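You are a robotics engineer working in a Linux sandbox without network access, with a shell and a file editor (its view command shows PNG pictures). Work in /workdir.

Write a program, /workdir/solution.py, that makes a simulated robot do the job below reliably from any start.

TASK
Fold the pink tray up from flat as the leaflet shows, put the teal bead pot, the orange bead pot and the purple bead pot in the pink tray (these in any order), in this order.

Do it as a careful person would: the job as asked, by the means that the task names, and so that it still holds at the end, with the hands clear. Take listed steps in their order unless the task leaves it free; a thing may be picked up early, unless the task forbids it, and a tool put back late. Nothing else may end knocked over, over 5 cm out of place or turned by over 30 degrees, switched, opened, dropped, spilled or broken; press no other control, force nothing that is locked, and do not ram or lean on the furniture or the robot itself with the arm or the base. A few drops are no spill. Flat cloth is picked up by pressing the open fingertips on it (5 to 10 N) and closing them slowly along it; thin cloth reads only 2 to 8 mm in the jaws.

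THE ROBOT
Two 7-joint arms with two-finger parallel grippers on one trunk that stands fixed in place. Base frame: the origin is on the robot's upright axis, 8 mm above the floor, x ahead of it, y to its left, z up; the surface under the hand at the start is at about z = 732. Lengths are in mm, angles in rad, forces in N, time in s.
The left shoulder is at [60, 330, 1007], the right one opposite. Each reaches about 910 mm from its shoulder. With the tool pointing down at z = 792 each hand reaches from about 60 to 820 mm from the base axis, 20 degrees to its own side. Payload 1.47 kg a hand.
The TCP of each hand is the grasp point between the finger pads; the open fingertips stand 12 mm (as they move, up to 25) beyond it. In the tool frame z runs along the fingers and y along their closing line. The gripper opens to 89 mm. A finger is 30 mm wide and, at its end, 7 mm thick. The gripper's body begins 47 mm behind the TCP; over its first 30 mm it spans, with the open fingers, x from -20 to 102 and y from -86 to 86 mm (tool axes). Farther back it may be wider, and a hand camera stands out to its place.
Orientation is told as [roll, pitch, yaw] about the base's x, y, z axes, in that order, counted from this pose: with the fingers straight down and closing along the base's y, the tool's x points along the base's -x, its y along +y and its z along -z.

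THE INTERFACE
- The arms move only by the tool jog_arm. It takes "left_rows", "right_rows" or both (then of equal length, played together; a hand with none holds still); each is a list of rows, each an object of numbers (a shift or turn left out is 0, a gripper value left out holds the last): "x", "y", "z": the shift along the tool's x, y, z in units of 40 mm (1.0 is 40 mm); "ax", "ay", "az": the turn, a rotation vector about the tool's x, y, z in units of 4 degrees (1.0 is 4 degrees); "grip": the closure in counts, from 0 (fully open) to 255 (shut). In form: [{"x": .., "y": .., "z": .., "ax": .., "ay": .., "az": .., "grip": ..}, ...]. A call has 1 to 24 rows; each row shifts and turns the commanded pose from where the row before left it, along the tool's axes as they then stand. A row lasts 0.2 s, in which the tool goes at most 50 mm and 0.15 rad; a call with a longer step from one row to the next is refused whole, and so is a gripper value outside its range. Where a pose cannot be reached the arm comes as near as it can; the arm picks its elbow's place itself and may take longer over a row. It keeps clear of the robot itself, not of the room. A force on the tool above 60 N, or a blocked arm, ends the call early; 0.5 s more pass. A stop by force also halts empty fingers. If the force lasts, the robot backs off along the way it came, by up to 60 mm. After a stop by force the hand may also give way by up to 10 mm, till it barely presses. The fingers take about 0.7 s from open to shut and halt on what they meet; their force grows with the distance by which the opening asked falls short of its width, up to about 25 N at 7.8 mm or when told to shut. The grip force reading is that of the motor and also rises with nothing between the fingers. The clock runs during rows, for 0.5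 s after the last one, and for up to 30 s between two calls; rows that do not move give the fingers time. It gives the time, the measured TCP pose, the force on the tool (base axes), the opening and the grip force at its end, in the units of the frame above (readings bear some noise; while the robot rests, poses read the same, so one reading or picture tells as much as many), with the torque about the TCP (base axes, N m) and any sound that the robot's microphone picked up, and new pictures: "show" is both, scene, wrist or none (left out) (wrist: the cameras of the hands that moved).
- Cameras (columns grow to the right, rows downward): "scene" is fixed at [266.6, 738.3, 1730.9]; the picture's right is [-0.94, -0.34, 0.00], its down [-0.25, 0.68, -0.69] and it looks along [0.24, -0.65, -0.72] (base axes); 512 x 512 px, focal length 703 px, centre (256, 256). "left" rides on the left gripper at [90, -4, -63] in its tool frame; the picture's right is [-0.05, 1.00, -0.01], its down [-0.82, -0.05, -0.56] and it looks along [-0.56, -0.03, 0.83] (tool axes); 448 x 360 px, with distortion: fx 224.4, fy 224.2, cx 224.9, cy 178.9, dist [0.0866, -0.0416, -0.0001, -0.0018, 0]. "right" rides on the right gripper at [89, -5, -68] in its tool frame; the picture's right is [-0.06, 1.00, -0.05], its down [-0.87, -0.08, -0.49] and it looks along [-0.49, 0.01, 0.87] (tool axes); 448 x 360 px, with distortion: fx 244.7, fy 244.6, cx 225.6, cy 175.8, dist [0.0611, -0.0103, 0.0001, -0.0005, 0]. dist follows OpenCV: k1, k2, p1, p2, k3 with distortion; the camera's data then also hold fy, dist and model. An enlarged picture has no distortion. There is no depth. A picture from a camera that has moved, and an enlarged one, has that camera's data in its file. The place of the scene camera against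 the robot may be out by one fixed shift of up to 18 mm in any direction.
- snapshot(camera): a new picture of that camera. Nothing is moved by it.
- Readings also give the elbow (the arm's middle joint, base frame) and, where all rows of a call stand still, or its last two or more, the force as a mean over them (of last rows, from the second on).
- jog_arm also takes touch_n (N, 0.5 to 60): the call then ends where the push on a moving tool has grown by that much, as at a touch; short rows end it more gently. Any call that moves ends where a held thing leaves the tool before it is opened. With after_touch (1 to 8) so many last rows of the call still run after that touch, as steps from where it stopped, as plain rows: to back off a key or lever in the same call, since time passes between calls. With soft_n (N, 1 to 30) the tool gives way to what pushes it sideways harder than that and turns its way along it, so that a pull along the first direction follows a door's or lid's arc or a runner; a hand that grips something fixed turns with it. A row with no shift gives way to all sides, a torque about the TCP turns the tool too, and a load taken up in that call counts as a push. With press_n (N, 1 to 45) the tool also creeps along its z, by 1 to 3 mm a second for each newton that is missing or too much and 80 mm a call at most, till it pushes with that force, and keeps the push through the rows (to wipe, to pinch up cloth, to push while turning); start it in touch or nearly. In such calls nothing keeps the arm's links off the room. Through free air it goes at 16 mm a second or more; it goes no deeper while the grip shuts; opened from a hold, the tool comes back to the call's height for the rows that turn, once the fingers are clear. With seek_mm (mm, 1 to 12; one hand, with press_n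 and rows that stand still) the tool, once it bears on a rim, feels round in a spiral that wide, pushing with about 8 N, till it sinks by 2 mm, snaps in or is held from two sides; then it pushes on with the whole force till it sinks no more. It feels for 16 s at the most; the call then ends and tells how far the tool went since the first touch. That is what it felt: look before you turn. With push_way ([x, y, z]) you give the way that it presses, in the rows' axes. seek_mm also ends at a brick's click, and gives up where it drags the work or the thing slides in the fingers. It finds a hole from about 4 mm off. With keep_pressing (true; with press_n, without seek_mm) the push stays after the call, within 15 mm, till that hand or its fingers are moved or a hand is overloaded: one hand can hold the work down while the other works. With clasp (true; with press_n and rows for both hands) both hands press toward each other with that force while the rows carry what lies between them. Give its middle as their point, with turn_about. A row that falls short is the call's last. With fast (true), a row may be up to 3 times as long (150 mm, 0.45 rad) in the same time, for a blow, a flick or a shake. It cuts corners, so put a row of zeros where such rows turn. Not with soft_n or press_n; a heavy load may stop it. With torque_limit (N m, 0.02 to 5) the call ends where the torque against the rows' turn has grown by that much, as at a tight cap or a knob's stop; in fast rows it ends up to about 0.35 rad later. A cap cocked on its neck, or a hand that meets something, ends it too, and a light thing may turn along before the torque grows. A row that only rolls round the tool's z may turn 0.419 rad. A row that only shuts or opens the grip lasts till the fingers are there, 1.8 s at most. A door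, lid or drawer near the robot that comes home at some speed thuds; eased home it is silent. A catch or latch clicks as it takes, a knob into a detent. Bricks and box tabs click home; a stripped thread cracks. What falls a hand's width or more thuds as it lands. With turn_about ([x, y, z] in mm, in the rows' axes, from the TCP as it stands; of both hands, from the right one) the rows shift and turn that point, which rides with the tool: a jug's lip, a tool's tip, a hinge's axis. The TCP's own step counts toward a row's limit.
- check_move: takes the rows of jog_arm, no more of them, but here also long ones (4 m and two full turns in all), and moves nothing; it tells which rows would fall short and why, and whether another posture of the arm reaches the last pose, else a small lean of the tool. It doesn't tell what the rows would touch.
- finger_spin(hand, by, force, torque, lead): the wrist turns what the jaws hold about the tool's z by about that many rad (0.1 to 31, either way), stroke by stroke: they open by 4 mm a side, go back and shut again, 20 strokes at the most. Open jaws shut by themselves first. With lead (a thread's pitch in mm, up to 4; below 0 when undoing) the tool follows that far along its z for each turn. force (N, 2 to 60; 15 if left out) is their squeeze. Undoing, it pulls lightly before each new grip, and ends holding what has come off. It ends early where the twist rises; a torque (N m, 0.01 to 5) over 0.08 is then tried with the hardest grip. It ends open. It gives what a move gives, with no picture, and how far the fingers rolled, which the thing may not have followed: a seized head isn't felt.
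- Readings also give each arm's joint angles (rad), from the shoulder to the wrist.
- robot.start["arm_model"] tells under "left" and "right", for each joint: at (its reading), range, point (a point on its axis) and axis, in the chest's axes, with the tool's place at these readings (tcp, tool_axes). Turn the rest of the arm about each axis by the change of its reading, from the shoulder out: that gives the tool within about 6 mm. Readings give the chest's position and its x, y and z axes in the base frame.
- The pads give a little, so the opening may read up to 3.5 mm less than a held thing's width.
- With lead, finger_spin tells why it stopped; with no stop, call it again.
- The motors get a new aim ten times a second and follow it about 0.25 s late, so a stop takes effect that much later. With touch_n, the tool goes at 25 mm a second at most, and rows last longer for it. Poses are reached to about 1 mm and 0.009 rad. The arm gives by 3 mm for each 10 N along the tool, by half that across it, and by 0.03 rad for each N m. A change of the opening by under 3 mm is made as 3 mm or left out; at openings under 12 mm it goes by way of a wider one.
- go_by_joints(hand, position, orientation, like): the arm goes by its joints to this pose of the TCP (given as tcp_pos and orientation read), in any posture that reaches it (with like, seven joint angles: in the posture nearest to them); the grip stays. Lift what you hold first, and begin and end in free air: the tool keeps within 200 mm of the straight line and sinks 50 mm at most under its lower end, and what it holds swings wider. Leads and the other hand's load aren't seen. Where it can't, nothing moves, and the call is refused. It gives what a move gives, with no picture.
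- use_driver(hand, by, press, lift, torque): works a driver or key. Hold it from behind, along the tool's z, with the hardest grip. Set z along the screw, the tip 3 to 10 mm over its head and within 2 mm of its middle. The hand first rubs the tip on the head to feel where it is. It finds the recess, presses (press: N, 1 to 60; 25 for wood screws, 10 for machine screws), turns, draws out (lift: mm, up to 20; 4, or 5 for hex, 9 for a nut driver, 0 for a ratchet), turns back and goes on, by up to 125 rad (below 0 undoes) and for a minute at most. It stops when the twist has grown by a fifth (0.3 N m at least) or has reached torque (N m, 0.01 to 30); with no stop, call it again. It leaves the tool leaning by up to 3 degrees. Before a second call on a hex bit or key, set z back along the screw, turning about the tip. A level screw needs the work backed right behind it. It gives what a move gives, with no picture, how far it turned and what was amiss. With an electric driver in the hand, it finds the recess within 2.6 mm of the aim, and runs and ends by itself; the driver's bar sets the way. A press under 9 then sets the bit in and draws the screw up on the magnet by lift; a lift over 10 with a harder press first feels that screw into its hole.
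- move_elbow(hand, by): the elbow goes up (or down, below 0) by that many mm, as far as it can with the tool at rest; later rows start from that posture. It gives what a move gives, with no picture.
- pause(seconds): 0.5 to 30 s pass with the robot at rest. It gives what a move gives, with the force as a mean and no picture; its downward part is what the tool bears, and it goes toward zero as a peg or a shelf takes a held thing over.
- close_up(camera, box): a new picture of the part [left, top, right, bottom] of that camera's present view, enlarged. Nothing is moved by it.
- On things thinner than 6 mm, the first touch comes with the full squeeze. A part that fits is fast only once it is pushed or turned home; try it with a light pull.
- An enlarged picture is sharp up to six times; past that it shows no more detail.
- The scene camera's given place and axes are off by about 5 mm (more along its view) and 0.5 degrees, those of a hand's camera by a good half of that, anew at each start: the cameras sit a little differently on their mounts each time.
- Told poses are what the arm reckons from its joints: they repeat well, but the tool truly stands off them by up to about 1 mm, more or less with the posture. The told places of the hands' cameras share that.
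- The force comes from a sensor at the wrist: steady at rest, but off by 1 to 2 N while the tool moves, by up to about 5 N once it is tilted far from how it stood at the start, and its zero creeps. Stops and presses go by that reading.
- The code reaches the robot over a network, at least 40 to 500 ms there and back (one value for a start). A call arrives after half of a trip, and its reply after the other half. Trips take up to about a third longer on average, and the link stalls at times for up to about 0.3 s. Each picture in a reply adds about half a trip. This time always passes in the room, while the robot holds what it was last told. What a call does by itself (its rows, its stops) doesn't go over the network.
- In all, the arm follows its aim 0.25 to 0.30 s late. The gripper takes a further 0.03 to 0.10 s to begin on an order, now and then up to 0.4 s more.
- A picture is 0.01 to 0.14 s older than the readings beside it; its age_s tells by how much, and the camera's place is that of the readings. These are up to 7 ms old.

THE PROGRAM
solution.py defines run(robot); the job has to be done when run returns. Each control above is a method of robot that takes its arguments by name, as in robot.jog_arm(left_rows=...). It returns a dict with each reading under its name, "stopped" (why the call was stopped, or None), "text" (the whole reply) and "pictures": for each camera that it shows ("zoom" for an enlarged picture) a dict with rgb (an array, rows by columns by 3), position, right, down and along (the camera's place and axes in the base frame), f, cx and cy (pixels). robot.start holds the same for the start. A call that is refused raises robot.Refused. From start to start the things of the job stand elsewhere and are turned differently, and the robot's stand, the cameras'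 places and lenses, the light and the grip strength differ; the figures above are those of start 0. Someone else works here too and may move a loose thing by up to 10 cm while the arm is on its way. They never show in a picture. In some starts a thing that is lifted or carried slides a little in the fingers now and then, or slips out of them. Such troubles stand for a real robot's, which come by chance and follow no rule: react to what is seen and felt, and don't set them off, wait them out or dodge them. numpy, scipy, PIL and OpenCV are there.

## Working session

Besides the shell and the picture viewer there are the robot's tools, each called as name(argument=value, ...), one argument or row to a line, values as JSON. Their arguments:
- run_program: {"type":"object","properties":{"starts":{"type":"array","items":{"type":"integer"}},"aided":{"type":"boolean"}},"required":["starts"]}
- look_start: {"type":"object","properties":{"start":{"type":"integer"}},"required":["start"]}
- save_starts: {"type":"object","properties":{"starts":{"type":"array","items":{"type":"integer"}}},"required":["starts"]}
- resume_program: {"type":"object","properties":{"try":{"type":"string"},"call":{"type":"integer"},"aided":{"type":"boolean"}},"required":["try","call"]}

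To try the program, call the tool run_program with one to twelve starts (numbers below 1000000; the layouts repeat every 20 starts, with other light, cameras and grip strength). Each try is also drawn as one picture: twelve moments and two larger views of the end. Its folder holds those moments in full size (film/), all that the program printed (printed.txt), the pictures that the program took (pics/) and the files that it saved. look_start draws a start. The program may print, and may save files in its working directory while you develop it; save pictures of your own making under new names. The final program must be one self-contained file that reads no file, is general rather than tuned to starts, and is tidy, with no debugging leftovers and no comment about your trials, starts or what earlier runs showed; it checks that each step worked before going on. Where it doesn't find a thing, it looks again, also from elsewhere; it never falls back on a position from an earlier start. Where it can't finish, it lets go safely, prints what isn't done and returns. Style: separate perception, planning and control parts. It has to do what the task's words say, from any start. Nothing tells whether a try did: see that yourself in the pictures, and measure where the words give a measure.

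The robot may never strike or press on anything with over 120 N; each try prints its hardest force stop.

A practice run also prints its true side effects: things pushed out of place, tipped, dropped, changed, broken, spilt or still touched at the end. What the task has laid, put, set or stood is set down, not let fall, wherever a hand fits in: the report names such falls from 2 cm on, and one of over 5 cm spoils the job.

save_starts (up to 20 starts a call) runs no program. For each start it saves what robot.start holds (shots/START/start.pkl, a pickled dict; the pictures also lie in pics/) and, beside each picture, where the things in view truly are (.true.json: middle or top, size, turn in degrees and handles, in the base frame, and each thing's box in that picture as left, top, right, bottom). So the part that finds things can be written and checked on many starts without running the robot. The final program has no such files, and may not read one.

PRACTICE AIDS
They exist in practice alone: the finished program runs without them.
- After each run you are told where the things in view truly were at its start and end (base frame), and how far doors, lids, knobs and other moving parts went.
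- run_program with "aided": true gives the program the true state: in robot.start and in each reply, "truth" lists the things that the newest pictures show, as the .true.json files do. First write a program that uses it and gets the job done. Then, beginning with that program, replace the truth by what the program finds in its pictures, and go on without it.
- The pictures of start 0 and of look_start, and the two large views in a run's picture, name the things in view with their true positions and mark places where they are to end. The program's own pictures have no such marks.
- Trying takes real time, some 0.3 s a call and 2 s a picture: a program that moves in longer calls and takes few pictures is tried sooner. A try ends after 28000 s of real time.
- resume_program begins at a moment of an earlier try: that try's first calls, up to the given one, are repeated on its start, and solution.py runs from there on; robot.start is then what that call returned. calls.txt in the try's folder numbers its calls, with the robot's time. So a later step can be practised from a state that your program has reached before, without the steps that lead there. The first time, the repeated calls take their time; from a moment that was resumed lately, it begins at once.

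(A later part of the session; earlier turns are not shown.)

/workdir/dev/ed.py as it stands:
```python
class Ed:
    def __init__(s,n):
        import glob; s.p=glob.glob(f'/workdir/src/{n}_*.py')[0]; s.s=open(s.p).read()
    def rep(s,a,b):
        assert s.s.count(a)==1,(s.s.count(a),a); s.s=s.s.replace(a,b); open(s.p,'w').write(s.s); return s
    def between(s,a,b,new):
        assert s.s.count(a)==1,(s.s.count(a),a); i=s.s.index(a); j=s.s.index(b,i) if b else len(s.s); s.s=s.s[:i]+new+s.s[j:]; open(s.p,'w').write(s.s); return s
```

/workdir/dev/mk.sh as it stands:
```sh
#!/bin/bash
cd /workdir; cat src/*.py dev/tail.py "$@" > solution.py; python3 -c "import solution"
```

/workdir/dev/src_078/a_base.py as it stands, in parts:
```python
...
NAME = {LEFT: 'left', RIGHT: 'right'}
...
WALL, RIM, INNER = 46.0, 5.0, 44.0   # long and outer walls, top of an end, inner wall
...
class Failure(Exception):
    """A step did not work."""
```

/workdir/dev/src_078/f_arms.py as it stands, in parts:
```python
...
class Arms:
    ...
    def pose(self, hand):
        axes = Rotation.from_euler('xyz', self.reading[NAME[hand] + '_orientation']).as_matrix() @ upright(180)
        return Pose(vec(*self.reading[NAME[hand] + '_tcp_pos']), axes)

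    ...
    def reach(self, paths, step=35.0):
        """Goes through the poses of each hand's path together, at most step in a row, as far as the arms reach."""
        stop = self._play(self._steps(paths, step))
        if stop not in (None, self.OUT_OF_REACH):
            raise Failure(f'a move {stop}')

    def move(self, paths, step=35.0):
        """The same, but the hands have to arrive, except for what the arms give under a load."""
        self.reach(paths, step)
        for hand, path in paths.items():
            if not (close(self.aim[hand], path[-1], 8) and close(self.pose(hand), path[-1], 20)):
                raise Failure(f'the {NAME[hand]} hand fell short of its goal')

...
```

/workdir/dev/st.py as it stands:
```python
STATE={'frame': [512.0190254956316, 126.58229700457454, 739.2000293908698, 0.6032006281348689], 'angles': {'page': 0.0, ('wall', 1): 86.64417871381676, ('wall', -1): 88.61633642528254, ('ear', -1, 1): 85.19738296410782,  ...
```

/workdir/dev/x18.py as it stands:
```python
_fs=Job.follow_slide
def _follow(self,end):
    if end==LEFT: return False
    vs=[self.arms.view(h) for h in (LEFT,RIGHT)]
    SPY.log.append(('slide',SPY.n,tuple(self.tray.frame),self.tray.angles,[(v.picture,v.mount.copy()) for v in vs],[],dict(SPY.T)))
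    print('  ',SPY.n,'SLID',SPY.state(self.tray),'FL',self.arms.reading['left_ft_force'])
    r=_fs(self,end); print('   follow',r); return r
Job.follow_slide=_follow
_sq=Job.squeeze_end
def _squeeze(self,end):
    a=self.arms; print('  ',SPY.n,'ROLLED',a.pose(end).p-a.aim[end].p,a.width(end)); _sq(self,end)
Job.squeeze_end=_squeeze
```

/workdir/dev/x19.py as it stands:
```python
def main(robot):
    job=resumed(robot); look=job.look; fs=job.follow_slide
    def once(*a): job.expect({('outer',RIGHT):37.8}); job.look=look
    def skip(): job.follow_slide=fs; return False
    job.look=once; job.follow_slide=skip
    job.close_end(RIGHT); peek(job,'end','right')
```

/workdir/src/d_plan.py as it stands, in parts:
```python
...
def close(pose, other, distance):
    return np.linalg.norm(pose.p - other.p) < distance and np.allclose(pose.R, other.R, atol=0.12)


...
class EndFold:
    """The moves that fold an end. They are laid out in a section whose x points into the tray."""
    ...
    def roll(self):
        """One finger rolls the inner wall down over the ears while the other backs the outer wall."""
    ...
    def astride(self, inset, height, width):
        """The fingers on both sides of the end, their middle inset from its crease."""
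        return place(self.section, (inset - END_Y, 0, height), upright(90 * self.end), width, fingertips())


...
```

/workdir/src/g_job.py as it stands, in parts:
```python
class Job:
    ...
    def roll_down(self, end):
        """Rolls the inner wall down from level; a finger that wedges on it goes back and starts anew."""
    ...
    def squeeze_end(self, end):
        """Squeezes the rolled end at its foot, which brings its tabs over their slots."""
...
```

```bash
cd /workdir && sed -i 's/def skip():/def skip(e):/' dev/x19.py && dev/mk.sh dev/st.py dev/x18.py dev/x19.py
```

```text
(no output)
```

resume_program(
  try="080_start636",
  call=260,
  aided=true,
)

```text
start 636: the program ran to its end; ended at 500 s after 35 calls; force stops 0; side effects: none; picture: runs/087_start636/film.png
truly, at the start (base frame, mm): pink tray middle [614.0, 21.0, 741.0], turned -115.0 degrees; bead pot middle [545.0, -324.0, 769.0], turned -20.0 degrees; pink tray inside top [618.0, 19.0, 742.0], turned -115.0 degrees; bead pot middle [523.0, -244.0, 770.0], turned 79.0 degrees; bead pot middle [531.0, -166.0, 771.0], turned -35.0 degrees; pink tray front wall middle [540.0, 55.0, 741.0], turned to 0.0 degrees (shut 90.0, open 0.0); pink tray left front ear middle [591.0, 162.0, 741.0], turned to 0.0 degrees (shut 90.0, open 0.0); pink tray right front ear middle [492.0, -54.0, 741.0], turned to 0.0 degrees (shut 90.0, open 0.0); pot board middle [536.0, -242.0, 747.0], turned 4.0 degrees; pink tray left outer wall middle [664.0, 129.0, 741.0], turned to -0.0 degrees (shut 90.0, open 0.0); pink tray right inner wall middle [543.0, -133.0, 741.0], turned to 0.0 degrees (shut 90.0, open 0.0); pink tray left wall top middle [674.0, 152.0, 741.0], turned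 to 0.0 degrees (shut 90.0, open 0.0); pink tray right wall top middle [554.0, -110.0, 741.0], turned to -0.0 degrees (shut 90.0, open 0.0); pink tray right outer wall middle [564.0, -87.0, 741.0], turned to -0.0 degrees (shut 90.0, open 0.0); pink tray left inner wall middle [685.0, 174.0, 741.0], turned to 0.0 degrees (shut 90.0, open 0.0); pink tray back wall middle [688.0, -13.0, 741.0], turned to -0.0 degrees (shut 90.0, open 0.0)
truly, at the end (base frame, mm): pink tray middle [514.0, 229.0, 741.0], turned -90.0 degrees; pink tray inside top [518.0, 229.0, 742.0], turned -90.0 degrees; pink tray right inner wall middle [515.0, 83.0, 779.0], turned to 9.8 degrees (shut 90.0, open 0.0); pink tray right wall top middle [515.0, 88.0, 755.0], turned to 56.5 degrees (shut 90.0, open 0.0); pink tray back wall middle [581.0, 230.0, 763.0], turned to 68.8 degrees (shut 90.0, open 0.0); pink tray front wall middle [447.0, 229.0, 763.0], turned to 68.9 degrees (shut 90.0, open 0.0); pink tray right outer wall middle [515.0, 111.0, 747.0], turned to 13.8 degrees (shut 90.0, open 0.0); pink tray right back ear middle [560.0, 125.0, 769.0], turned to 63.1 degrees (shut 90.0, open 0.0); pink tray right front ear middle [470.0, 124.0, 769.0], turned to 63.2 degrees (shut 90.0, open 0.0); pink tray left back ear middle [557.0, 330.0, 770.0], turned to 73.4 degrees (shut 90.0, open 0.0); pink tray left front ear middle [470.0, 330.0, 770.0], turned to 73.0 degrees (shut 90.0, open 0.0); pink tray left outer wall middle [514.0, 345.0, 753.0], turned to 30.2 degrees (shut 90.0, open 0.0); pink tray left inner wall middle [513.0, 388.0, 779.0], turned to 1.0 degrees (shut 90.0, open 0.0); gift tray leaflet middle [891.0, 152.0, 873.0], turned -82.0 degrees; glue bottle middle [747.0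, 527.0, 828.0], turned 105.0 degrees; brooch back middle [864.0, 474.0, 775.0], turned -144.0 degrees
truly, parts that move: pink tray front wall turns from 90 (shut) to 0 (open) degrees: 0 at the start, 0 to 89.2 on the way, 68.9 at the end; pink tray left front ear turns from 90 (shut) to 0 (open) degrees: 0 at the start, 0 to 105.1 on the way, 73 at the end; pink tray right front ear turns from 90 (shut) to 0 (open) degrees: 0 at the start, 0 to 90.1 on the way, 63.2 at the end; pink tray left outer wall turns from 90 (shut) to 0 (open) degrees: -0 at the start, -0 to 36.7 on the way, 30.2 at the end; pink tray right inner wall turns from 90 (shut) to 0 (open) degrees: 0 at the start, 0 to 59.1 on the way, 9.8 at the end; pink tray left wall top turns from 90 (shut) to 0 (open) degrees: 0 at the start, 0 to 1.3 on the way, 0.9 at the end; pink tray right wall top turns from 90 (shut) to 0 (open) degrees: -0 at the start, -0 to 102.4 on the way, 56.5 at the end; pink tray right outer wall turns from 90 (shut) to 0 (open) degrees: -0 at the start, -0.1 to 90.6 on the way, 13.8 at the end
```

```bash
cd /workdir && grep -v "^ *$" runs/087_start636/printed.txt | cut -c1-220
```

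```text
0 close_end -1
   10 SLID err[-1.  -3.4 -0.4] efL80 efR85 enL84 enR87 iR30 oL30 oR52 tR57 wf86 wn89 FL [-0.1, 0.2, 4.8]
   11 see [512.9 132.2   0.9] 0.99 oL31 enL92 efL94 | err[-0.1  2.2 -0.1] efL80 efR85 enL84 enR87 iR30 oL30 oR52 tR57 wf86 wn89
   follow True
   16 SLID err[ -2.1 -12.8  -0.1] efL99 efR84 enL103 enR85 iR30 oL30 oR40 tR57 wf88 wn89 FL [-0.2, 1.4, 5.3]
   17 see [514.3 145.6   0.5] 1.00 oL32 enL98 efL101 | err[-0.7  0.6 -0.5] efL99 efR84 enL103 enR85 iR30 oL30 oR40 tR57 wf88 wn89
   follow True
   19 ROLLED [1.7 0.2 2.6] 17.7
   24 grip -1 2.1 
   29 roll_end -1 0.0 err[  0.3 -83.4   0.5] efL73 efR63 enL73 enR63 iR10 oL30 oR14 tR56 wf69 wn69
FAILED 31 Failure('the right hand felt nothing under it') ['main', 'g', 'close_end', 'g', 'press_tabs_home', 'g', 'feel_level']
[514.2 221.6 795.7] [ 0.1  0.3  0.1  2.2 -0.1  0.6  1.9] [515.7  53.9 805.4] [ 0.6  0.6  0.1  1.7 -0.1  0.9  0.7]
ELBOW (-336, 4)
```

```bash
cd /workdir && python3 - <<'P'
import sys; sys.path.insert(0,'dev')
from ed import Ed
g=Ed('g')
g.rep("        self.arms.move({end: EndFold(self.tray.frame, end).roll()[:2]}, step=4)\n\n    def gather_end","\n    def gather_end")
g.between("    def roll_down(self, end):","    def squeeze_end",'''    def roll_down(self, end, path):
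        """Rolls the inner wall down; a finger that wedges on it goes half the way back and starts anew."""
        for _ in range(4):
            self.arms.reach({end: path}, step=4)
            if close(self.arms.pose(end), path[-1], 11):
                return
            path = path[-6:]
        raise Failure(f'the inner wall of the {NAME[end]} end does not go down')

''')
g.rep('''    def squeeze_end(self, end):''','''    def squeeze_end(self, end, fold):''').rep('''slots."""
        fold = EndFold(self.tray.frame, end)
''','''slots."""
''')
g.rep('''        self.roll_down(end)
        self.squeeze_end(end)
''','''        fold = EndFold(self.tray.frame, end)
        self.roll_down(end, fold.roll()[2:] if sprung else fold.roll())
        self.squeeze_end(end, fold)
''')
g.rep("        fold = EndFold(self.tray.frame, end)\n        self.arms.move({end: [fold.astride(RIM, 75, width)","        self.arms.move({end: [fold.astride(RIM, 75, width)")
P
sed -i 's/def _squeeze(self,end):/def _squeeze(self,end,fold):/; s/_sq(self,end)/_sq(self,end,fold)/' dev/x18.py
dev/mk.sh dev/st.py dev/x18.py dev/x19.py
```

```text
(no output)
```

resume_program(
  try="080_start636",
  call=260,
  aided=true,
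)

```text
start 636: the program ran to its end; ended at 488 s after 22 calls; force stops 0; side effects: gift tray left front ear is still touched; gift tray left back ear is still touched; picture: runs/088_start636/film.png
truly, at the start (base frame, mm): pink tray middle [614.0, 21.0, 741.0], turned -115.0 degrees; bead pot middle [545.0, -324.0, 769.0], turned -20.0 degrees; pink tray inside top [618.0, 19.0, 742.0], turned -115.0 degrees; bead pot middle [523.0, -244.0, 770.0], turned 79.0 degrees; bead pot middle [531.0, -166.0, 771.0], turned -35.0 degrees; pink tray front wall middle [540.0, 55.0, 741.0], turned to 0.0 degrees (shut 90.0, open 0.0); pink tray left front ear middle [591.0, 162.0, 741.0], turned to 0.0 degrees (shut 90.0, open 0.0); pink tray right front ear middle [492.0, -54.0, 741.0], turned to 0.0 degrees (shut 90.0, open 0.0); pot board middle [536.0, -242.0, 747.0], turned 4.0 degrees; pink tray left outer wall middle [664.0, 129.0, 741.0], turned to -0.0 degrees (shut 90.0, open 0.0); pink tray right inner wall middle [543.0, -133.0, 741.0], turned to 0.0 degrees (shut 90.0, open 0.0); pink tray left wall top middle [674.0, 152.0, 741.0], turned to 0.0 degrees (shut 90.0, open 0.0); pink tray right wall top middle [554.0, -110.0, 741.0], turned to -0.0 degrees (shut 90.0, open 0.0); pink tray right outer wall middle [564.0, -87.0, 741.0], turned to -0.0 degrees (shut 90.0, open 0.0); pink tray left inner wall middle [685.0, 174.0, 741.0], turned to 0.0 degrees (shut 90.0, open 0.0); pink tray back wall middle [688.0, -13.0, 741.0], turned to -0.0 degrees (shut 90.0, open 0.0)
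truly, at the end (base frame, mm): pink tray middle [512.0, 126.0, 741.0], turned -89.0 degrees; pink tray inside top [516.0, 126.0, 742.0], turned -89.0 degrees; pink tray right wall top middle [513.0, 33.0, 788.0], turned to 88.5 degrees (shut 90.0, open 0.0); pink tray left back ear middle [546.0, 225.0, 764.0], turned to 78.2 degrees (shut 90.0, open 0.0); pink tray left outer wall middle [510.0, 243.0, 752.0], turned to 28.2 degrees (shut 90.0, open 0.0); pink tray left front ear middle [477.0, 222.0, 763.0], turned to 83.7 degrees (shut 90.0, open 0.0); pink tray left wall top middle [510.0, 265.0, 764.0], turned to 1.2 degrees (shut 90.0, open 0.0); pink tray right inner wall middle [513.0, 36.0, 765.0], turned to 90.6 degrees (shut 90.0, open 0.0); pink tray right outer wall middle [513.0, 30.0, 765.0], turned to 89.4 degrees (shut 90.0, open 0.0); pink tray left inner wall middle [510.0, 286.0, 777.0], turned to 1.3 degrees (shut 90.0, open 0.0); pink tray right back ear middle [547.0, 33.0, 765.0], turned to 89.5 degrees (shut 90.0, open 0.0); pink tray right front ear middle [479.0, 32.0, 763.0], turned to 89.5 degrees (shut 90.0, open 0.0); pink tray back wall middle [572.0, 127.0, 764.0], turned to 85.9 degrees (shut 90.0, open 0.0); pink tray front wall middle [453.0, 126.0, 764.0], turned to 89.1 degrees (shut 90.0, open 0.0); pot board middle [533.0, -241.0, 746.0], turned 6.0 degrees; gift tray leaflet middle [891.0, 152.0, 873.0], turned -82.0 degrees
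truly, parts that move: pink tray front wall turns from 90 (shut) to 0 (open) degrees: 0 at the start, 0 to 89.4 on the way, 89.1 at the end; pink tray left front ear turns from 90 (shut) to 0 (open) degrees: 0 at the start, 0 to 95.8 on the way, 83.7 at the end; pink tray right front ear turns from 90 (shut) to 0 (open) degrees: 0 at the start, 0 to 90.1 on the way, 89.5 at the end; pink tray left outer wall turns from 90 (shut) to 0 (open) degrees: -0 at the start, -0 to 36.7 on the way, 28.2 at the end; pink tray right inner wall turns from 90 (shut) to 0 (open) degrees: 0 at the start, 0 to 106.9 on the way, 90.6 at the end; pink tray left wall top turns from 90 (shut) to 0 (open) degrees: 0 at the start, 0 to 1.3 on the way, 1.2 at the end; pink tray right wall top turns from 90 (shut) to 0 (open) degrees: -0 at the start, -0 to 102.4 on the way, 88.5 at the end; pink tray right outer wall turns from 90 (shut) to 0 (open) degrees: -0 at the start, -0 to 90.6 on the way, 89.4 at the end
```

```bash
cd /workdir && grep -v "^ *$" runs/088_start636/printed.txt | cut -c1-220
```

```text
0 close_end -1
   7 ROLLED [1.1 1.5 5.6] 15.6
   12 grip -1 6.4 
   17 roll_end -1 2.0 err[ 1.   0.6 -0.4] efL79 efR90 enL85 enR90 iR98 oL28 oR89 tR81 wf85 wn89
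  SOUND 19 heard: click, click
   19 feel_level -1 7.4 
   21 press_tabs_home -1 1 
   22 end err[ 0.   0.6 -0.4] efL78 efR90 enL84 enR90 iR91 oL28 oR89 tR88 wf86 wn89
ELBOW (-336, 4)
```

```bash
cd /workdir && dev/mk.sh dev/x18.py
```

```text
(no output)
```

run_program(
  starts=[157,701,703,705,707,709,711,713,716,718],
  aided=true,
)

```text
start 157: the program ran to its end; ended at 585 s after 362 calls; force stops 0; side effects: none; picture: runs/089_start157/film.png
truly, at the start (base frame, mm): pink tray middle [453.0, 103.0, 749.0], turned -117.0 degrees; bead pot middle [568.0, -278.0, 778.0], turned -58.0 degrees; pink tray inside top [457.0, 101.0, 750.0], turned -117.0 degrees; bead pot middle [512.0, -238.0, 778.0], turned 17.0 degrees; bead pot middle [449.0, -166.0, 778.0], turned -163.0 degrees; pink tray front wall middle [380.0, 140.0, 749.0], turned to -0.0 degrees (shut 90.0, open 0.0); pink tray left outer wall middle [507.0, 209.0, 749.0], turned to 0.0 degrees (shut 90.0, open 0.0); pink tray back wall middle [526.0, 66.0, 749.0], turned to -0.0 degrees (shut 90.0, open 0.0); pink tray left front ear middle [435.0, 245.0, 749.0], turned to -0.0 degrees (shut 90.0, open 0.0); pink tray left wall top middle [518.0, 232.0, 749.0], turned to -0.0 degrees (shut 90.0, open 0.0); pot board middle [510.0, -231.0, 754.0], turned 48.0 degrees; glue bottle middle [494.0, -417.0, 836.0], turned 107.0 degrees; pink tray left back ear middle [578.0, 173.0, 749.0], turned to 0.0 degrees (shut 90.0, open 0.0); pink tray right outer wall middle [400.0, -3.0, 749.0], turned to 0.0 degrees (shut 90.0, open 0.0); pink tray left inner wall middle [529.0, 254.0, 749.0], turned to -0.0 degrees (shut 90.0, open 0.0); pink tray right front ear middle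 [328.0, 33.0, 749.0], turned to -0.0 degrees (shut 90.0, open 0.0)
truly, at the end (base frame, mm): pink tray middle [438.0, 130.0, 749.0], turned -90.0 degrees; bead pot middle [440.0, 78.0, 768.0], turned -58.0 degrees; pink tray inside top [442.0, 130.0, 750.0], turned -90.0 degrees; bead pot middle [441.0, 132.0, 768.0], turned -12.0 degrees; bead pot middle [438.0, 185.0, 768.0], turned -163.0 degrees; pink tray right wall top middle [439.0, 36.0, 795.0], turned to 89.7 degrees (shut 90.0, open 0.0); pink tray left wall top middle [438.0, 224.0, 795.0], turned to 88.4 degrees (shut 90.0, open 0.0); pink tray right outer wall middle [439.0, 34.0, 773.0], turned to 89.4 degrees (shut 90.0, open 0.0); pink tray left outer wall middle [438.0, 226.0, 773.0], turned to 89.4 degrees (shut 90.0, open 0.0); pink tray right inner wall middle [439.0, 39.0, 773.0], turned to 90.9 degrees (shut 90.0, open 0.0); pink tray left inner wall middle [438.0, 221.0, 773.0], turned to 90.7 degrees (shut 90.0, open 0.0); pink tray right back ear middle [473.0, 37.0, 771.0], turned to 89.5 degrees (shut 90.0, open 0.0); pink tray right front ear middle [406.0, 36.0, 771.0], turned to 89.5 degrees (shut 90.0, open 0.0); pink tray left back ear middle [471.0, 224.0, 771.0], turned to 89.5 degrees (shut 90.0, open 0.0); pink tray left front ear middle [404.0, 224.0, 771.0], turned to 89.5 degrees (shut 90.0, open 0.0); pink tray back wall middle [497.0, 131.0, 772.0], turned to 89.2 degrees (shut 90.0, open 0.0)
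truly, parts that move: pink tray front wall turns from 90 (shut) to 0 (open) degrees: -0 at the start, -0 to 135.5 on the way, 89.2 at the end; pink tray left outer wall turns from 90 (shut) to 0 (open) degrees: 0 at the start, 0 to 90.6 on the way, 89.4 at the end; pink tray back wall turns from 90 (shut) to 0 (open) degrees: -0 at the start, -0 to 136.4 on the way, 89.2 at the end; pink tray left front ear turns from 90 (shut) to 0 (open) degrees: -0 at the start, -0.2 to 117.3 on the way, 89.5 at the end; pink tray left wall top turns from 90 (shut) to 0 (open) degrees: -0 at the start, -0 to 101.5 on the way, 88.4 at the end; pink tray left back ear turns from 90 (shut) to 0 (open) degrees: 0 at the start, -0.2 to 118.1 on the way, 89.5 at the end; pink tray right outer wall turns from 90 (shut) to 0 (open) degrees: 0 at the start, 0 to 90.5 on the way, 89.4 at the end; pink tray left inner wall turns from 90 (shut) to 0 (open) degrees: -0 at the start, -0 to 106.2 on the way, 90.7 at the end

start 701: the program ran to its end; ended at 597 s after 335 calls; force stops 0; side effects: none; picture: runs/089_start701/film.png
truly, at the start (base frame, mm): pink tray middle [429.0, 90.0, 742.0], turned -109.0 degrees; bead pot middle [452.0, -106.0, 771.0], turned 94.0 degrees; pink tray inside top [433.0, 89.0, 743.0], turned -109.0 degrees; bead pot middle [434.0, -187.0, 771.0], turned 171.0 degrees; bead pot middle [454.0, -258.0, 770.0], turned -139.0 degrees; pot board middle [448.0, -185.0, 748.0], turned -177.0 degrees; pink tray left outer wall middle [469.0, 202.0, 742.0], turned to -0.0 degrees (shut 90.0, open 0.0); pink tray left front ear middle [393.0, 229.0, 742.0], turned to -0.0 degrees (shut 90.0, open 0.0); pink tray left wall top middle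 [477.0, 226.0, 742.0], turned to 0.0 degrees (shut 90.0, open 0.0); pink tray front wall middle [352.0, 117.0, 742.0], turned to -0.0 degrees (shut 90.0, open 0.0); pink tray left inner wall middle [485.0, 249.0, 742.0], turned to 0.0 degrees (shut 90.0, open 0.0); wire jig plate middle [654.0, -205.0, 749.0], turned -38.0 degrees; pink tray left back ear middle [544.0, 175.0, 742.0], turned to 0.0 degrees (shut 90.0, open 0.0); gift tray leaflet middle [671.0, 170.0, 874.0], turned -95.0 degrees; pink tray back wall middle [506.0, 63.0, 742.0], turned to -0.0 degrees (shut 90.0, open 0.0); pink tray right back ear middle [465.0, -49.0, 742.0], turned to -0.0 degrees (shut 90.0, open 0.0)
truly, at the end (base frame, mm): pink tray middle [391.0, 263.0, 742.0], turned -92.0 degrees; pink tray inside top [395.0, 263.0, 743.0], turned -92.0 degrees; pink tray right inner wall middle [387.0, 118.0, 781.0], turned to 9.7 degrees (shut 90.0, open 0.0); pink tray back wall middle [457.0, 261.0, 764.0], turned to 70.7 degrees (shut 90.0, open 0.0); pink tray right wall top middle [387.0, 122.0, 756.0], turned to 57.1 degrees (shut 90.0, open 0.0); pink tray front wall middle [325.0, 265.0, 764.0], turned to 70.5 degrees (shut 90.0, open 0.0); pink tray right back ear middle [433.0, 155.0, 770.0], turned to 57.9 degrees (shut 90.0, open 0.0); pink tray right front ear middle [344.0, 160.0, 770.0], turned to 64.0 degrees (shut 90.0, open 0.0); pink tray right outer wall middle [388.0, 145.0, 748.0], turned to 14.8 degrees (shut 90.0, open 0.0); pink tray left back ear middle [437.0, 362.0, 770.0], turned to 74.3 degrees (shut 90.0, open 0.0); pink tray left front ear middle [352.0, 364.0, 771.0], turned to 74.8 degrees (shut 90.0, open 0.0); pink tray left outer wall middle [395.0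, 378.0, 755.0], turned to 33.6 degrees (shut 90.0, open 0.0); pink tray left wall top middle [395.0, 399.0, 769.0], turned to 1.1 degrees (shut 90.0, open 0.0); pink tray left inner wall middle [396.0, 420.0, 783.0], turned to 1.1 degrees (shut 90.0, open 0.0); gift tray leaflet middle [671.0, 170.0, 874.0], turned -95.0 degrees; pot board middle [448.0, -183.0, 747.0], turned -178.0 degrees
truly, parts that move: pink tray left outer wall turns from 90 (shut) to 0 (open) degrees: -0 at the start, -0 to 38.7 on the way, 33.6 at the end; pink tray left front ear turns from 90 (shut) to 0 (open) degrees: -0 at the start, -0.1 to 119.9 on the way, 74.8 at the end; pink tray left wall top turns from 90 (shut) to 0 (open) degrees: 0 at the start, 0 to 8 on the way, 1.1 at the end; pink tray front wall turns from 90 (shut) to 0 (open) degrees: -0 at the start, -0 to 135.6 on the way, 70.5 at the end; pink tray left inner wall turns from 90 (shut) to 0 (open) degrees: 0 at the start, 0 to 7.2 on the way, 1.1 at the end; pink tray left back ear turns from 90 (shut) to 0 (open) degrees: 0 at the start, -0.3 to 121.1 on the way, 74.3 at the end; pink tray back wall turns from 90 (shut) to 0 (open) degrees: -0 at the start, -0 to 136.2 on the way, 70.7 at the end; pink tray right back ear turns from 90 (shut) to 0 (open) degrees: -0 at the start, -0.3 to 118.6 on the way, 57.9 at the end

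start 703: the program ran to its end; ended at 770 s after 364 calls; force stops 0; side effects: none; picture: runs/089_start703/film.png
truly, at the start (base frame, mm): pink tray middle [485.0, 144.0, 744.0], turned -62.0 degrees; bead pot middle [470.0, -168.0, 774.0], turned 100.0 degrees; pink tray inside top [489.0, 146.0, 745.0], turned -62.0 degrees; bead pot middle [539.0, -216.0, 774.0], turned -63.0 degrees; bead pot middle [612.0, -247.0, 774.0], turned -69.0 degrees; pink tray front wall middle [413.0, 105.0, 744.0], turned to -0.0 degrees (shut 90.0, open 0.0); pink tray back wall middle [557.0, 182.0, 744.0], turned to -0.0 degrees (shut 90.0, open 0.0); pink tray left outer wall middle [429.0, 249.0, 744.0], turned to 0.0 degrees (shut 90.0, open 0.0); pink tray left wall top middle [418.0, 271.0, 744.0], turned to -0.0 degrees (shut 90.0, open 0.0); pink tray left front ear middle [359.0, 211.0, 744.0], turned to -0.0 degrees (shut 90.0, open 0.0); pink tray left back ear middle [500.0, 286.0, 744.0], turned to 0.0 degrees (shut 90.0, open 0.0); pot board middle [535.0, -203.0, 749.0], turned -125.0 degrees; pink tray right outer wall middle [541.0, 39.0, 744.0], turned to 0.0 degrees (shut 90.0, open 0.0); pink tray left inner wall middle [406.0, 293.0, 744.0], turned to -0.0 degrees (shut 90.0, open 0.0); pink tray right front ear middle [471.0, 1.0, 744.0], turned to -0.0 degrees (shut 90.0, open 0.0); pink tray right back ear middle [612.0, 76.0, 744.0], turned to 0.0 degrees (shut 90.0, open 0.0)
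truly, at the end (base frame, mm): pink tray middle [472.0, 154.0, 744.0], turned -87.0 degrees; bead pot middle [467.0, 209.0, 764.0], turned 102.0 degrees; pink tray inside top [476.0, 155.0, 745.0], turned -87.0 degrees; bead pot middle [471.0, 155.0, 764.0], turned -76.0 degrees; bead pot middle [474.0, 101.0, 764.0], turned -66.0 degrees; pink tray right wall top middle [476.0, 61.0, 790.0], turned to 90.0 degrees (shut 90.0, open 0.0); pink tray left wall top middle [468.0, 248.0, 790.0], turned to 88.7 degrees (shut 90.0, open 0.0); pink tray right outer wall middle [476.0, 59.0, 768.0], turned to 89.4 degrees (shut 90.0, open 0.0); pink tray right inner wall middle [476.0, 63.0, 768.0], turned to 90.5 degrees (shut 90.0, open 0.0); pink tray left outer wall middle [468.0, 250.0, 768.0], turned to 89.4 degrees (shut 90.0, open 0.0); pink tray left inner wall middle [468.0, 245.0, 768.0], turned to 90.4 degrees (shut 90.0, open 0.0); pink tray right front ear middle [443.0, 59.0, 766.0], turned to 89.5 degrees (shut 90.0, open 0.0); pink tray right back ear middle [510.0, 62.0, 766.0], turned to 89.5 degrees (shut 90.0, open 0.0); pink tray left back ear middle [501.0, 249.0, 766.0], turned to 89.5 degrees (shut 90.0, open 0.0); pink tray left front ear middle [435.0, 247.0, 766.0], turned to 89.5 degrees (shut 90.0, open 0.0); pink tray front wall middle [413.0, 152.0, 767.0], turned to 89.3 degrees (shut 90.0, open 0.0)
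truly, parts that move: pink tray front wall turns from 90 (shut) to 0 (open) degrees: -0 at the start, -0 to 135.4 on the way, 89.3 at the end; pink tray back wall turns from 90 (shut) to 0 (open) degrees: -0 at the start, -0 to 135.8 on the way, 89.3 at the end; pink tray left outer wall turns from 90 (shut) to 0 (open) degrees: 0 at the start, 0 to 90.6 on the way, 89.4 at the end; pink tray left wall top turns from 90 (shut) to 0 (open) degrees: -0 at the start, -0 to 100.8 on the way, 88.7 at the end; pink tray left front ear turns from 90 (shut) to 0 (open) degrees: -0 at the start, -0.1 to 120.5 on the way, 89.5 at the end; pink tray left back ear turns from 90 (shut) to 0 (open) degrees: 0 at the start, -0.2 to 118.9 on the way, 89.5 at the end; pink tray right outer wall turns from 90 (shut) to 0 (open) degrees: 0 at the start, 0 to 90.6 on the way, 89.4 at the end; pink tray left inner wall turns from 90 (shut) to 0 (open) degrees: -0 at the start, -0 to 96.5 on the way, 90.4 at the end

start 705: the program ran to its end; ended at 593 s after 361 calls; force stops 0; side effects: none; picture: runs/089_start705/film.png
truly, at the start (base frame, mm): pink tray middle [431.0, 145.0, 750.0], turned -62.0 degrees; pink tray inside top [434.0, 147.0, 751.0], turned -62.0 degrees; bead pot middle [363.0, -156.0, 778.0], turned -101.0 degrees; bead pot middle [436.0, -188.0, 778.0], turned 134.0 degrees; pink tray left back ear middle [445.0, 287.0, 750.0], turned to 0.0 degrees (shut 90.0, open 0.0); pink tray back wall middle [502.0, 184.0, 750.0], turned to -0.0 degrees (shut 90.0, open 0.0); pink tray left outer wall middle [374.0, 250.0, 750.0], turned to 0.0 degrees (shut 90.0, open 0.0); pink tray left wall top middle [362.0, 272.0, 750.0], turned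 to -0.0 degrees (shut 90.0, open 0.0); pink tray left inner wall middle [350.0, 294.0, 750.0], turned to -0.0 degrees (shut 90.0, open 0.0); pink tray left front ear middle [304.0, 212.0, 750.0], turned to -0.0 degrees (shut 90.0, open 0.0); pink tray front wall middle [359.0, 106.0, 750.0], turned to -0.0 degrees (shut 90.0, open 0.0); wire jig plate middle [699.0, -170.0, 757.0], turned -111.0 degrees; pot board middle [371.0, -149.0, 755.0], turned -127.0 degrees; pink tray right inner wall middle [511.0, -4.0, 750.0], turned to -0.0 degrees (shut 90.0, open 0.0); gift tray leaflet middle [711.0, 221.0, 882.0], turned -89.0 degrees; pink tray right back ear middle [557.0, 78.0, 750.0], turned to -0.0 degrees (shut 90.0, open 0.0)
truly, at the end (base frame, mm): pink tray middle [426.0, 189.0, 750.0], turned -87.0 degrees; bead pot middle [422.0, 246.0, 768.0], turned 174.0 degrees; pink tray inside top [430.0, 190.0, 751.0], turned -87.0 degrees; bead pot middle [425.0, 191.0, 768.0], turned -128.0 degrees; bead pot middle [427.0, 137.0, 768.0], turned 137.0 degrees; pink tray right wall top middle [431.0, 96.0, 796.0], turned to 88.2 degrees (shut 90.0, open 0.0); pink tray left wall top middle [422.0, 283.0, 796.0], turned to 88.8 degrees (shut 90.0, open 0.0); pink tray right outer wall middle [431.0, 93.0, 773.0], turned to 89.4 degrees (shut 90.0, open 0.0); pink tray left outer wall middle [422.0, 285.0, 773.0], turned to 89.4 degrees (shut 90.0, open 0.0); pink tray right inner wall middle [431.0, 98.0, 773.0], turned to 92.3 degrees (shut 90.0, open 0.0); pink tray left inner wall middle [422.0, 280.0, 773.0], turned to 90.3 degrees (shut 90.0, open 0.0); pink tray right front ear middle [397.0, 94.0, 772.0], turned to 89.5 degrees (shut 90.0, open 0.0);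 pink tray left front ear middle [389.0, 281.0, 772.0], turned to 89.5 degrees (shut 90.0, open 0.0); pink tray right back ear middle [464.0, 97.0, 772.0], turned to 89.5 degrees (shut 90.0, open 0.0); pink tray left back ear middle [455.0, 284.0, 772.0], turned to 89.5 degrees (shut 90.0, open 0.0); pink tray front wall middle [368.0, 187.0, 773.0], turned to 89.2 degrees (shut 90.0, open 0.0)
truly, parts that move: pink tray left back ear turns from 90 (shut) to 0 (open) degrees: 0 at the start, -0.3 to 118.2 on the way, 89.5 at the end; pink tray back wall turns from 90 (shut) to 0 (open) degrees: -0 at the start, -0 to 136.6 on the way, 89.2 at the end; pink tray left outer wall turns from 90 (shut) to 0 (open) degrees: 0 at the start, 0 to 90.5 on the way, 89.4 at the end; pink tray left wall top turns from 90 (shut) to 0 (open) degrees: -0 at the start, -0 to 101.8 on the way, 88.8 at the end; pink tray left inner wall turns from 90 (shut) to 0 (open) degrees: -0 at the start, -0 to 106.9 on the way, 90.3 at the end; pink tray left front ear turns from 90 (shut) to 0 (open) degrees: -0 at the start, -0.1 to 119.5 on the way, 89.5 at the end; pink tray front wall turns from 90 (shut) to 0 (open) degrees: -0 at the start, -0 to 135.8 on the way, 89.2 at the end; pink tray right inner wall turns from 90 (shut) to 0 (open) degrees: -0 at the start, -0 to 106.6 on the way, 92.3 at the end

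start 707: the program ran to its end; ended at 667 s after 363 calls; force stops 0; side effects: none; picture: runs/089_start707/film.png
truly, at the start (base frame, mm): pink tray middle [585.0, 98.0, 736.0], turned -87.0 degrees; bead pot middle [564.0, -162.0, 766.0], turned 33.0 degrees; pink tray inside top [589.0, 99.0, 737.0], turned -87.0 degrees; bead pot middle [589.0, -242.0, 766.0], turned 52.0 degrees; bead pot middle [583.0, -318.0, 766.0], turned 117.0 degrees; pot board middle [583.0, -239.0, 742.0], turned -171.0 degrees; bottle of distilled water middle [474.0, -459.0, 831.0], turned -75.0 degrees; pink tray right inner wall middle [594.0, -71.0, 736.0], turned to -0.0 degrees (shut 90.0, open 0.0); pink tray right front ear middle [512.0, -24.0, 736.0], turned to -0.0 degrees (shut 90.0, open 0.0); pink tray right wall top middle [593.0, -46.0, 736.0], turned to -0.0 degrees (shut 90.0, open 0.0); pink tray front wall middle [504.0, 94.0, 736.0], turned to -0.0 degrees (shut 90.0, open 0.0); pink tray right outer wall middle [592.0, -20.0, 736.0], turned to 0.0 degrees (shut 90.0, open 0.0); pink tray left front ear middle [499.0, 213.0, 736.0], turned to -0.0 degrees (shut 90.0, open 0.0); glue bottle middle [746.0, -432.0, 823.0], turned 47.0 degrees; pink tray right back ear middle [672.0, -16.0, 736.0], turned to -0.0 degrees (shut 90.0, open 0.0); pink tray left outer wall middle [579.0, 217.0, 736.0], turned to 0.0 degrees (shut 90.0, open 0.0)
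truly, at the end (base frame, mm): pink tray middle [492.0, 130.0, 736.0], turned -87.0 degrees; bead pot middle [487.0, 185.0, 756.0], turned 37.0 degrees; pink tray inside top [496.0, 131.0, 737.0], turned -87.0 degrees; bead pot middle [490.0, 131.0, 756.0], turned 55.0 degrees; bead pot middle [494.0, 77.0, 756.0], turned 121.0 degrees; pink tray left wall top middle [486.0, 224.0, 782.0], turned to 88.6 degrees (shut 90.0, open 0.0); pink tray right wall top middle [497.0, 37.0, 782.0], turned to 89.9 degrees (shut 90.0, open 0.0); pink tray left outer wall middle [486.0, 226.0, 760.0], turned to 89.4 degrees (shut 90.0, open 0.0); pink tray right outer wall middle [498.0, 34.0, 760.0], turned to 89.4 degrees (shut 90.0, open 0.0); pink tray left inner wall middle [486.0, 221.0, 760.0], turned to 90.5 degrees (shut 90.0, open 0.0); pink tray right inner wall middle [497.0, 39.0, 760.0], turned to 90.6 degrees (shut 90.0, open 0.0); pink tray left front ear middle [453.0, 222.0, 758.0], turned to 89.5 degrees (shut 90.0, open 0.0); pink tray left back ear middle [519.0, 226.0, 758.0], turned to 89.5 degrees (shut 90.0, open 0.0); pink tray right front ear middle [464.0, 35.0, 758.0], turned to 89.5 degrees (shut 90.0, open 0.0); pink tray right back ear middle [531.0, 39.0, 758.0], turned to 89.5 degrees (shut 90.0, open 0.0); pink tray front wall middle [433.0, 127.0, 759.0], turned to 89.2 degrees (shut 90.0, open 0.0)
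truly, parts that move: pink tray right inner wall turns from 90 (shut) to 0 (open) degrees: -0 at the start, -0 to 106.6 on the way, 90.6 at the end; pink tray right front ear turns from 90 (shut) to 0 (open) degrees: -0 at the start, -0.1 to 116.8 on the way, 89.5 at the end; pink tray right wall top turns from 90 (shut) to 0 (open) degrees: -0 at the start, -0 to 100 on the way, 89.9 at the end; pink tray front wall turns from 90 (shut) to 0 (open) degrees: -0 at the start, -0 to 135.4 on the way, 89.2 at the end; pink tray right outer wall turns from 90 (shut) to 0 (open) degrees: 0 at the start, 0 to 90.5 on the way, 89.4 at the end; pink tray left front ear turns from 90 (shut) to 0 (open) degrees: -0 at the start, -0.1 to 120.2 on the way, 89.5 at the end; pink tray right back ear turns from 90 (shut) to 0 (open) degrees: -0 at the start, -0.2 to 119.5 on the way, 89.5 at the end; pink tray left outer wall turns from 90 (shut) to 0 (open) degrees: 0 at the start, 0 to 90.5 on the way, 89.4 at the end

start 709: the program ran to its end; ended at 678 s after 363 calls; force stops 0; side effects: none; picture: runs/089_start709/film.png
truly, at the start (base frame, mm): pink tray middle [508.0, 134.0, 739.0], turned -77.0 degrees; bead pot middle [568.0, -211.0, 768.0], turned 92.0 degrees; pink tray inside top [512.0, 135.0, 740.0], turned -77.0 degrees; bead pot middle [532.0, -283.0, 768.0], turned -56.0 degrees; bead pot middle [501.0, -345.0, 768.0], turned -178.0 degrees; gift tray leaflet middle [767.0, 140.0, 870.0], turned -95.0 degrees; pink tray back wall middle [587.0, 153.0, 739.0], turned to -0.0 degrees (shut 90.0, open 0.0); pink tray left back ear middle [558.0, 268.0, 739.0], turned to 0.0 degrees (shut 90.0, open 0.0); pot board middle [542.0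, -273.0, 743.0], turned 155.0 degrees; pink tray left outer wall middle [480.0, 249.0, 739.0], turned to 0.0 degrees (shut 90.0, open 0.0); pink tray left wall top middle [474.0, 274.0, 739.0], turned to -0.0 degrees (shut 90.0, open 0.0); pink tray left inner wall middle [468.0, 298.0, 739.0], turned to -0.0 degrees (shut 90.0, open 0.0); pink tray right back ear middle [613.0, 37.0, 739.0], turned to -0.0 degrees (shut 90.0, open 0.0); pink tray right outer wall middle [535.0, 18.0, 739.0], turned to 0.0 degrees (shut 90.0, open 0.0); pink tray front wall middle [428.0, 115.0, 739.0], turned to -0.0 degrees (shut 90.0, open 0.0); pink tray left front ear middle [402.0, 231.0, 739.0], turned to -0.0 degrees (shut 90.0, open 0.0)
truly, at the end (base frame, mm): pink tray middle [476.0, 89.0, 739.0], turned -89.0 degrees; bead pot middle [476.0, 142.0, 759.0], turned 94.0 degrees; pink tray inside top [480.0, 89.0, 740.0], turned -89.0 degrees; bead pot middle [477.0, 89.0, 759.0], turned -58.0 degrees; bead pot middle [478.0, 34.0, 759.0], turned -177.0 degrees; pink tray left wall top middle [474.0, 183.0, 785.0], turned to 88.9 degrees (shut 90.0, open 0.0); pink tray right wall top middle [478.0, -5.0, 785.0], turned to 88.9 degrees (shut 90.0, open 0.0); pink tray left outer wall middle [474.0, 185.0, 762.0], turned to 89.4 degrees (shut 90.0, open 0.0); pink tray right outer wall middle [479.0, -7.0, 762.0], turned to 89.4 degrees (shut 90.0, open 0.0); pink tray left inner wall middle [474.0, 180.0, 762.0], turned to 90.2 degrees (shut 90.0, open 0.0); pink tray right inner wall middle [478.0, -3.0, 762.0], turned to 91.6 degrees (shut 90.0, open 0.0); pink tray left front ear middle [441.0, 182.0, 761.0], turned to 89.5 degrees (shut 90.0, open 0.0); pink tray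 left back ear middle [507.0, 183.0, 761.0], turned to 89.5 degrees (shut 90.0, open 0.0); pink tray right back ear middle [512.0, -4.0, 761.0], turned to 89.5 degrees (shut 90.0, open 0.0); pink tray right front ear middle [445.0, -6.0, 761.0], turned to 89.5 degrees (shut 90.0, open 0.0); pink tray front wall middle [417.0, 87.0, 762.0], turned to 89.2 degrees (shut 90.0, open 0.0)
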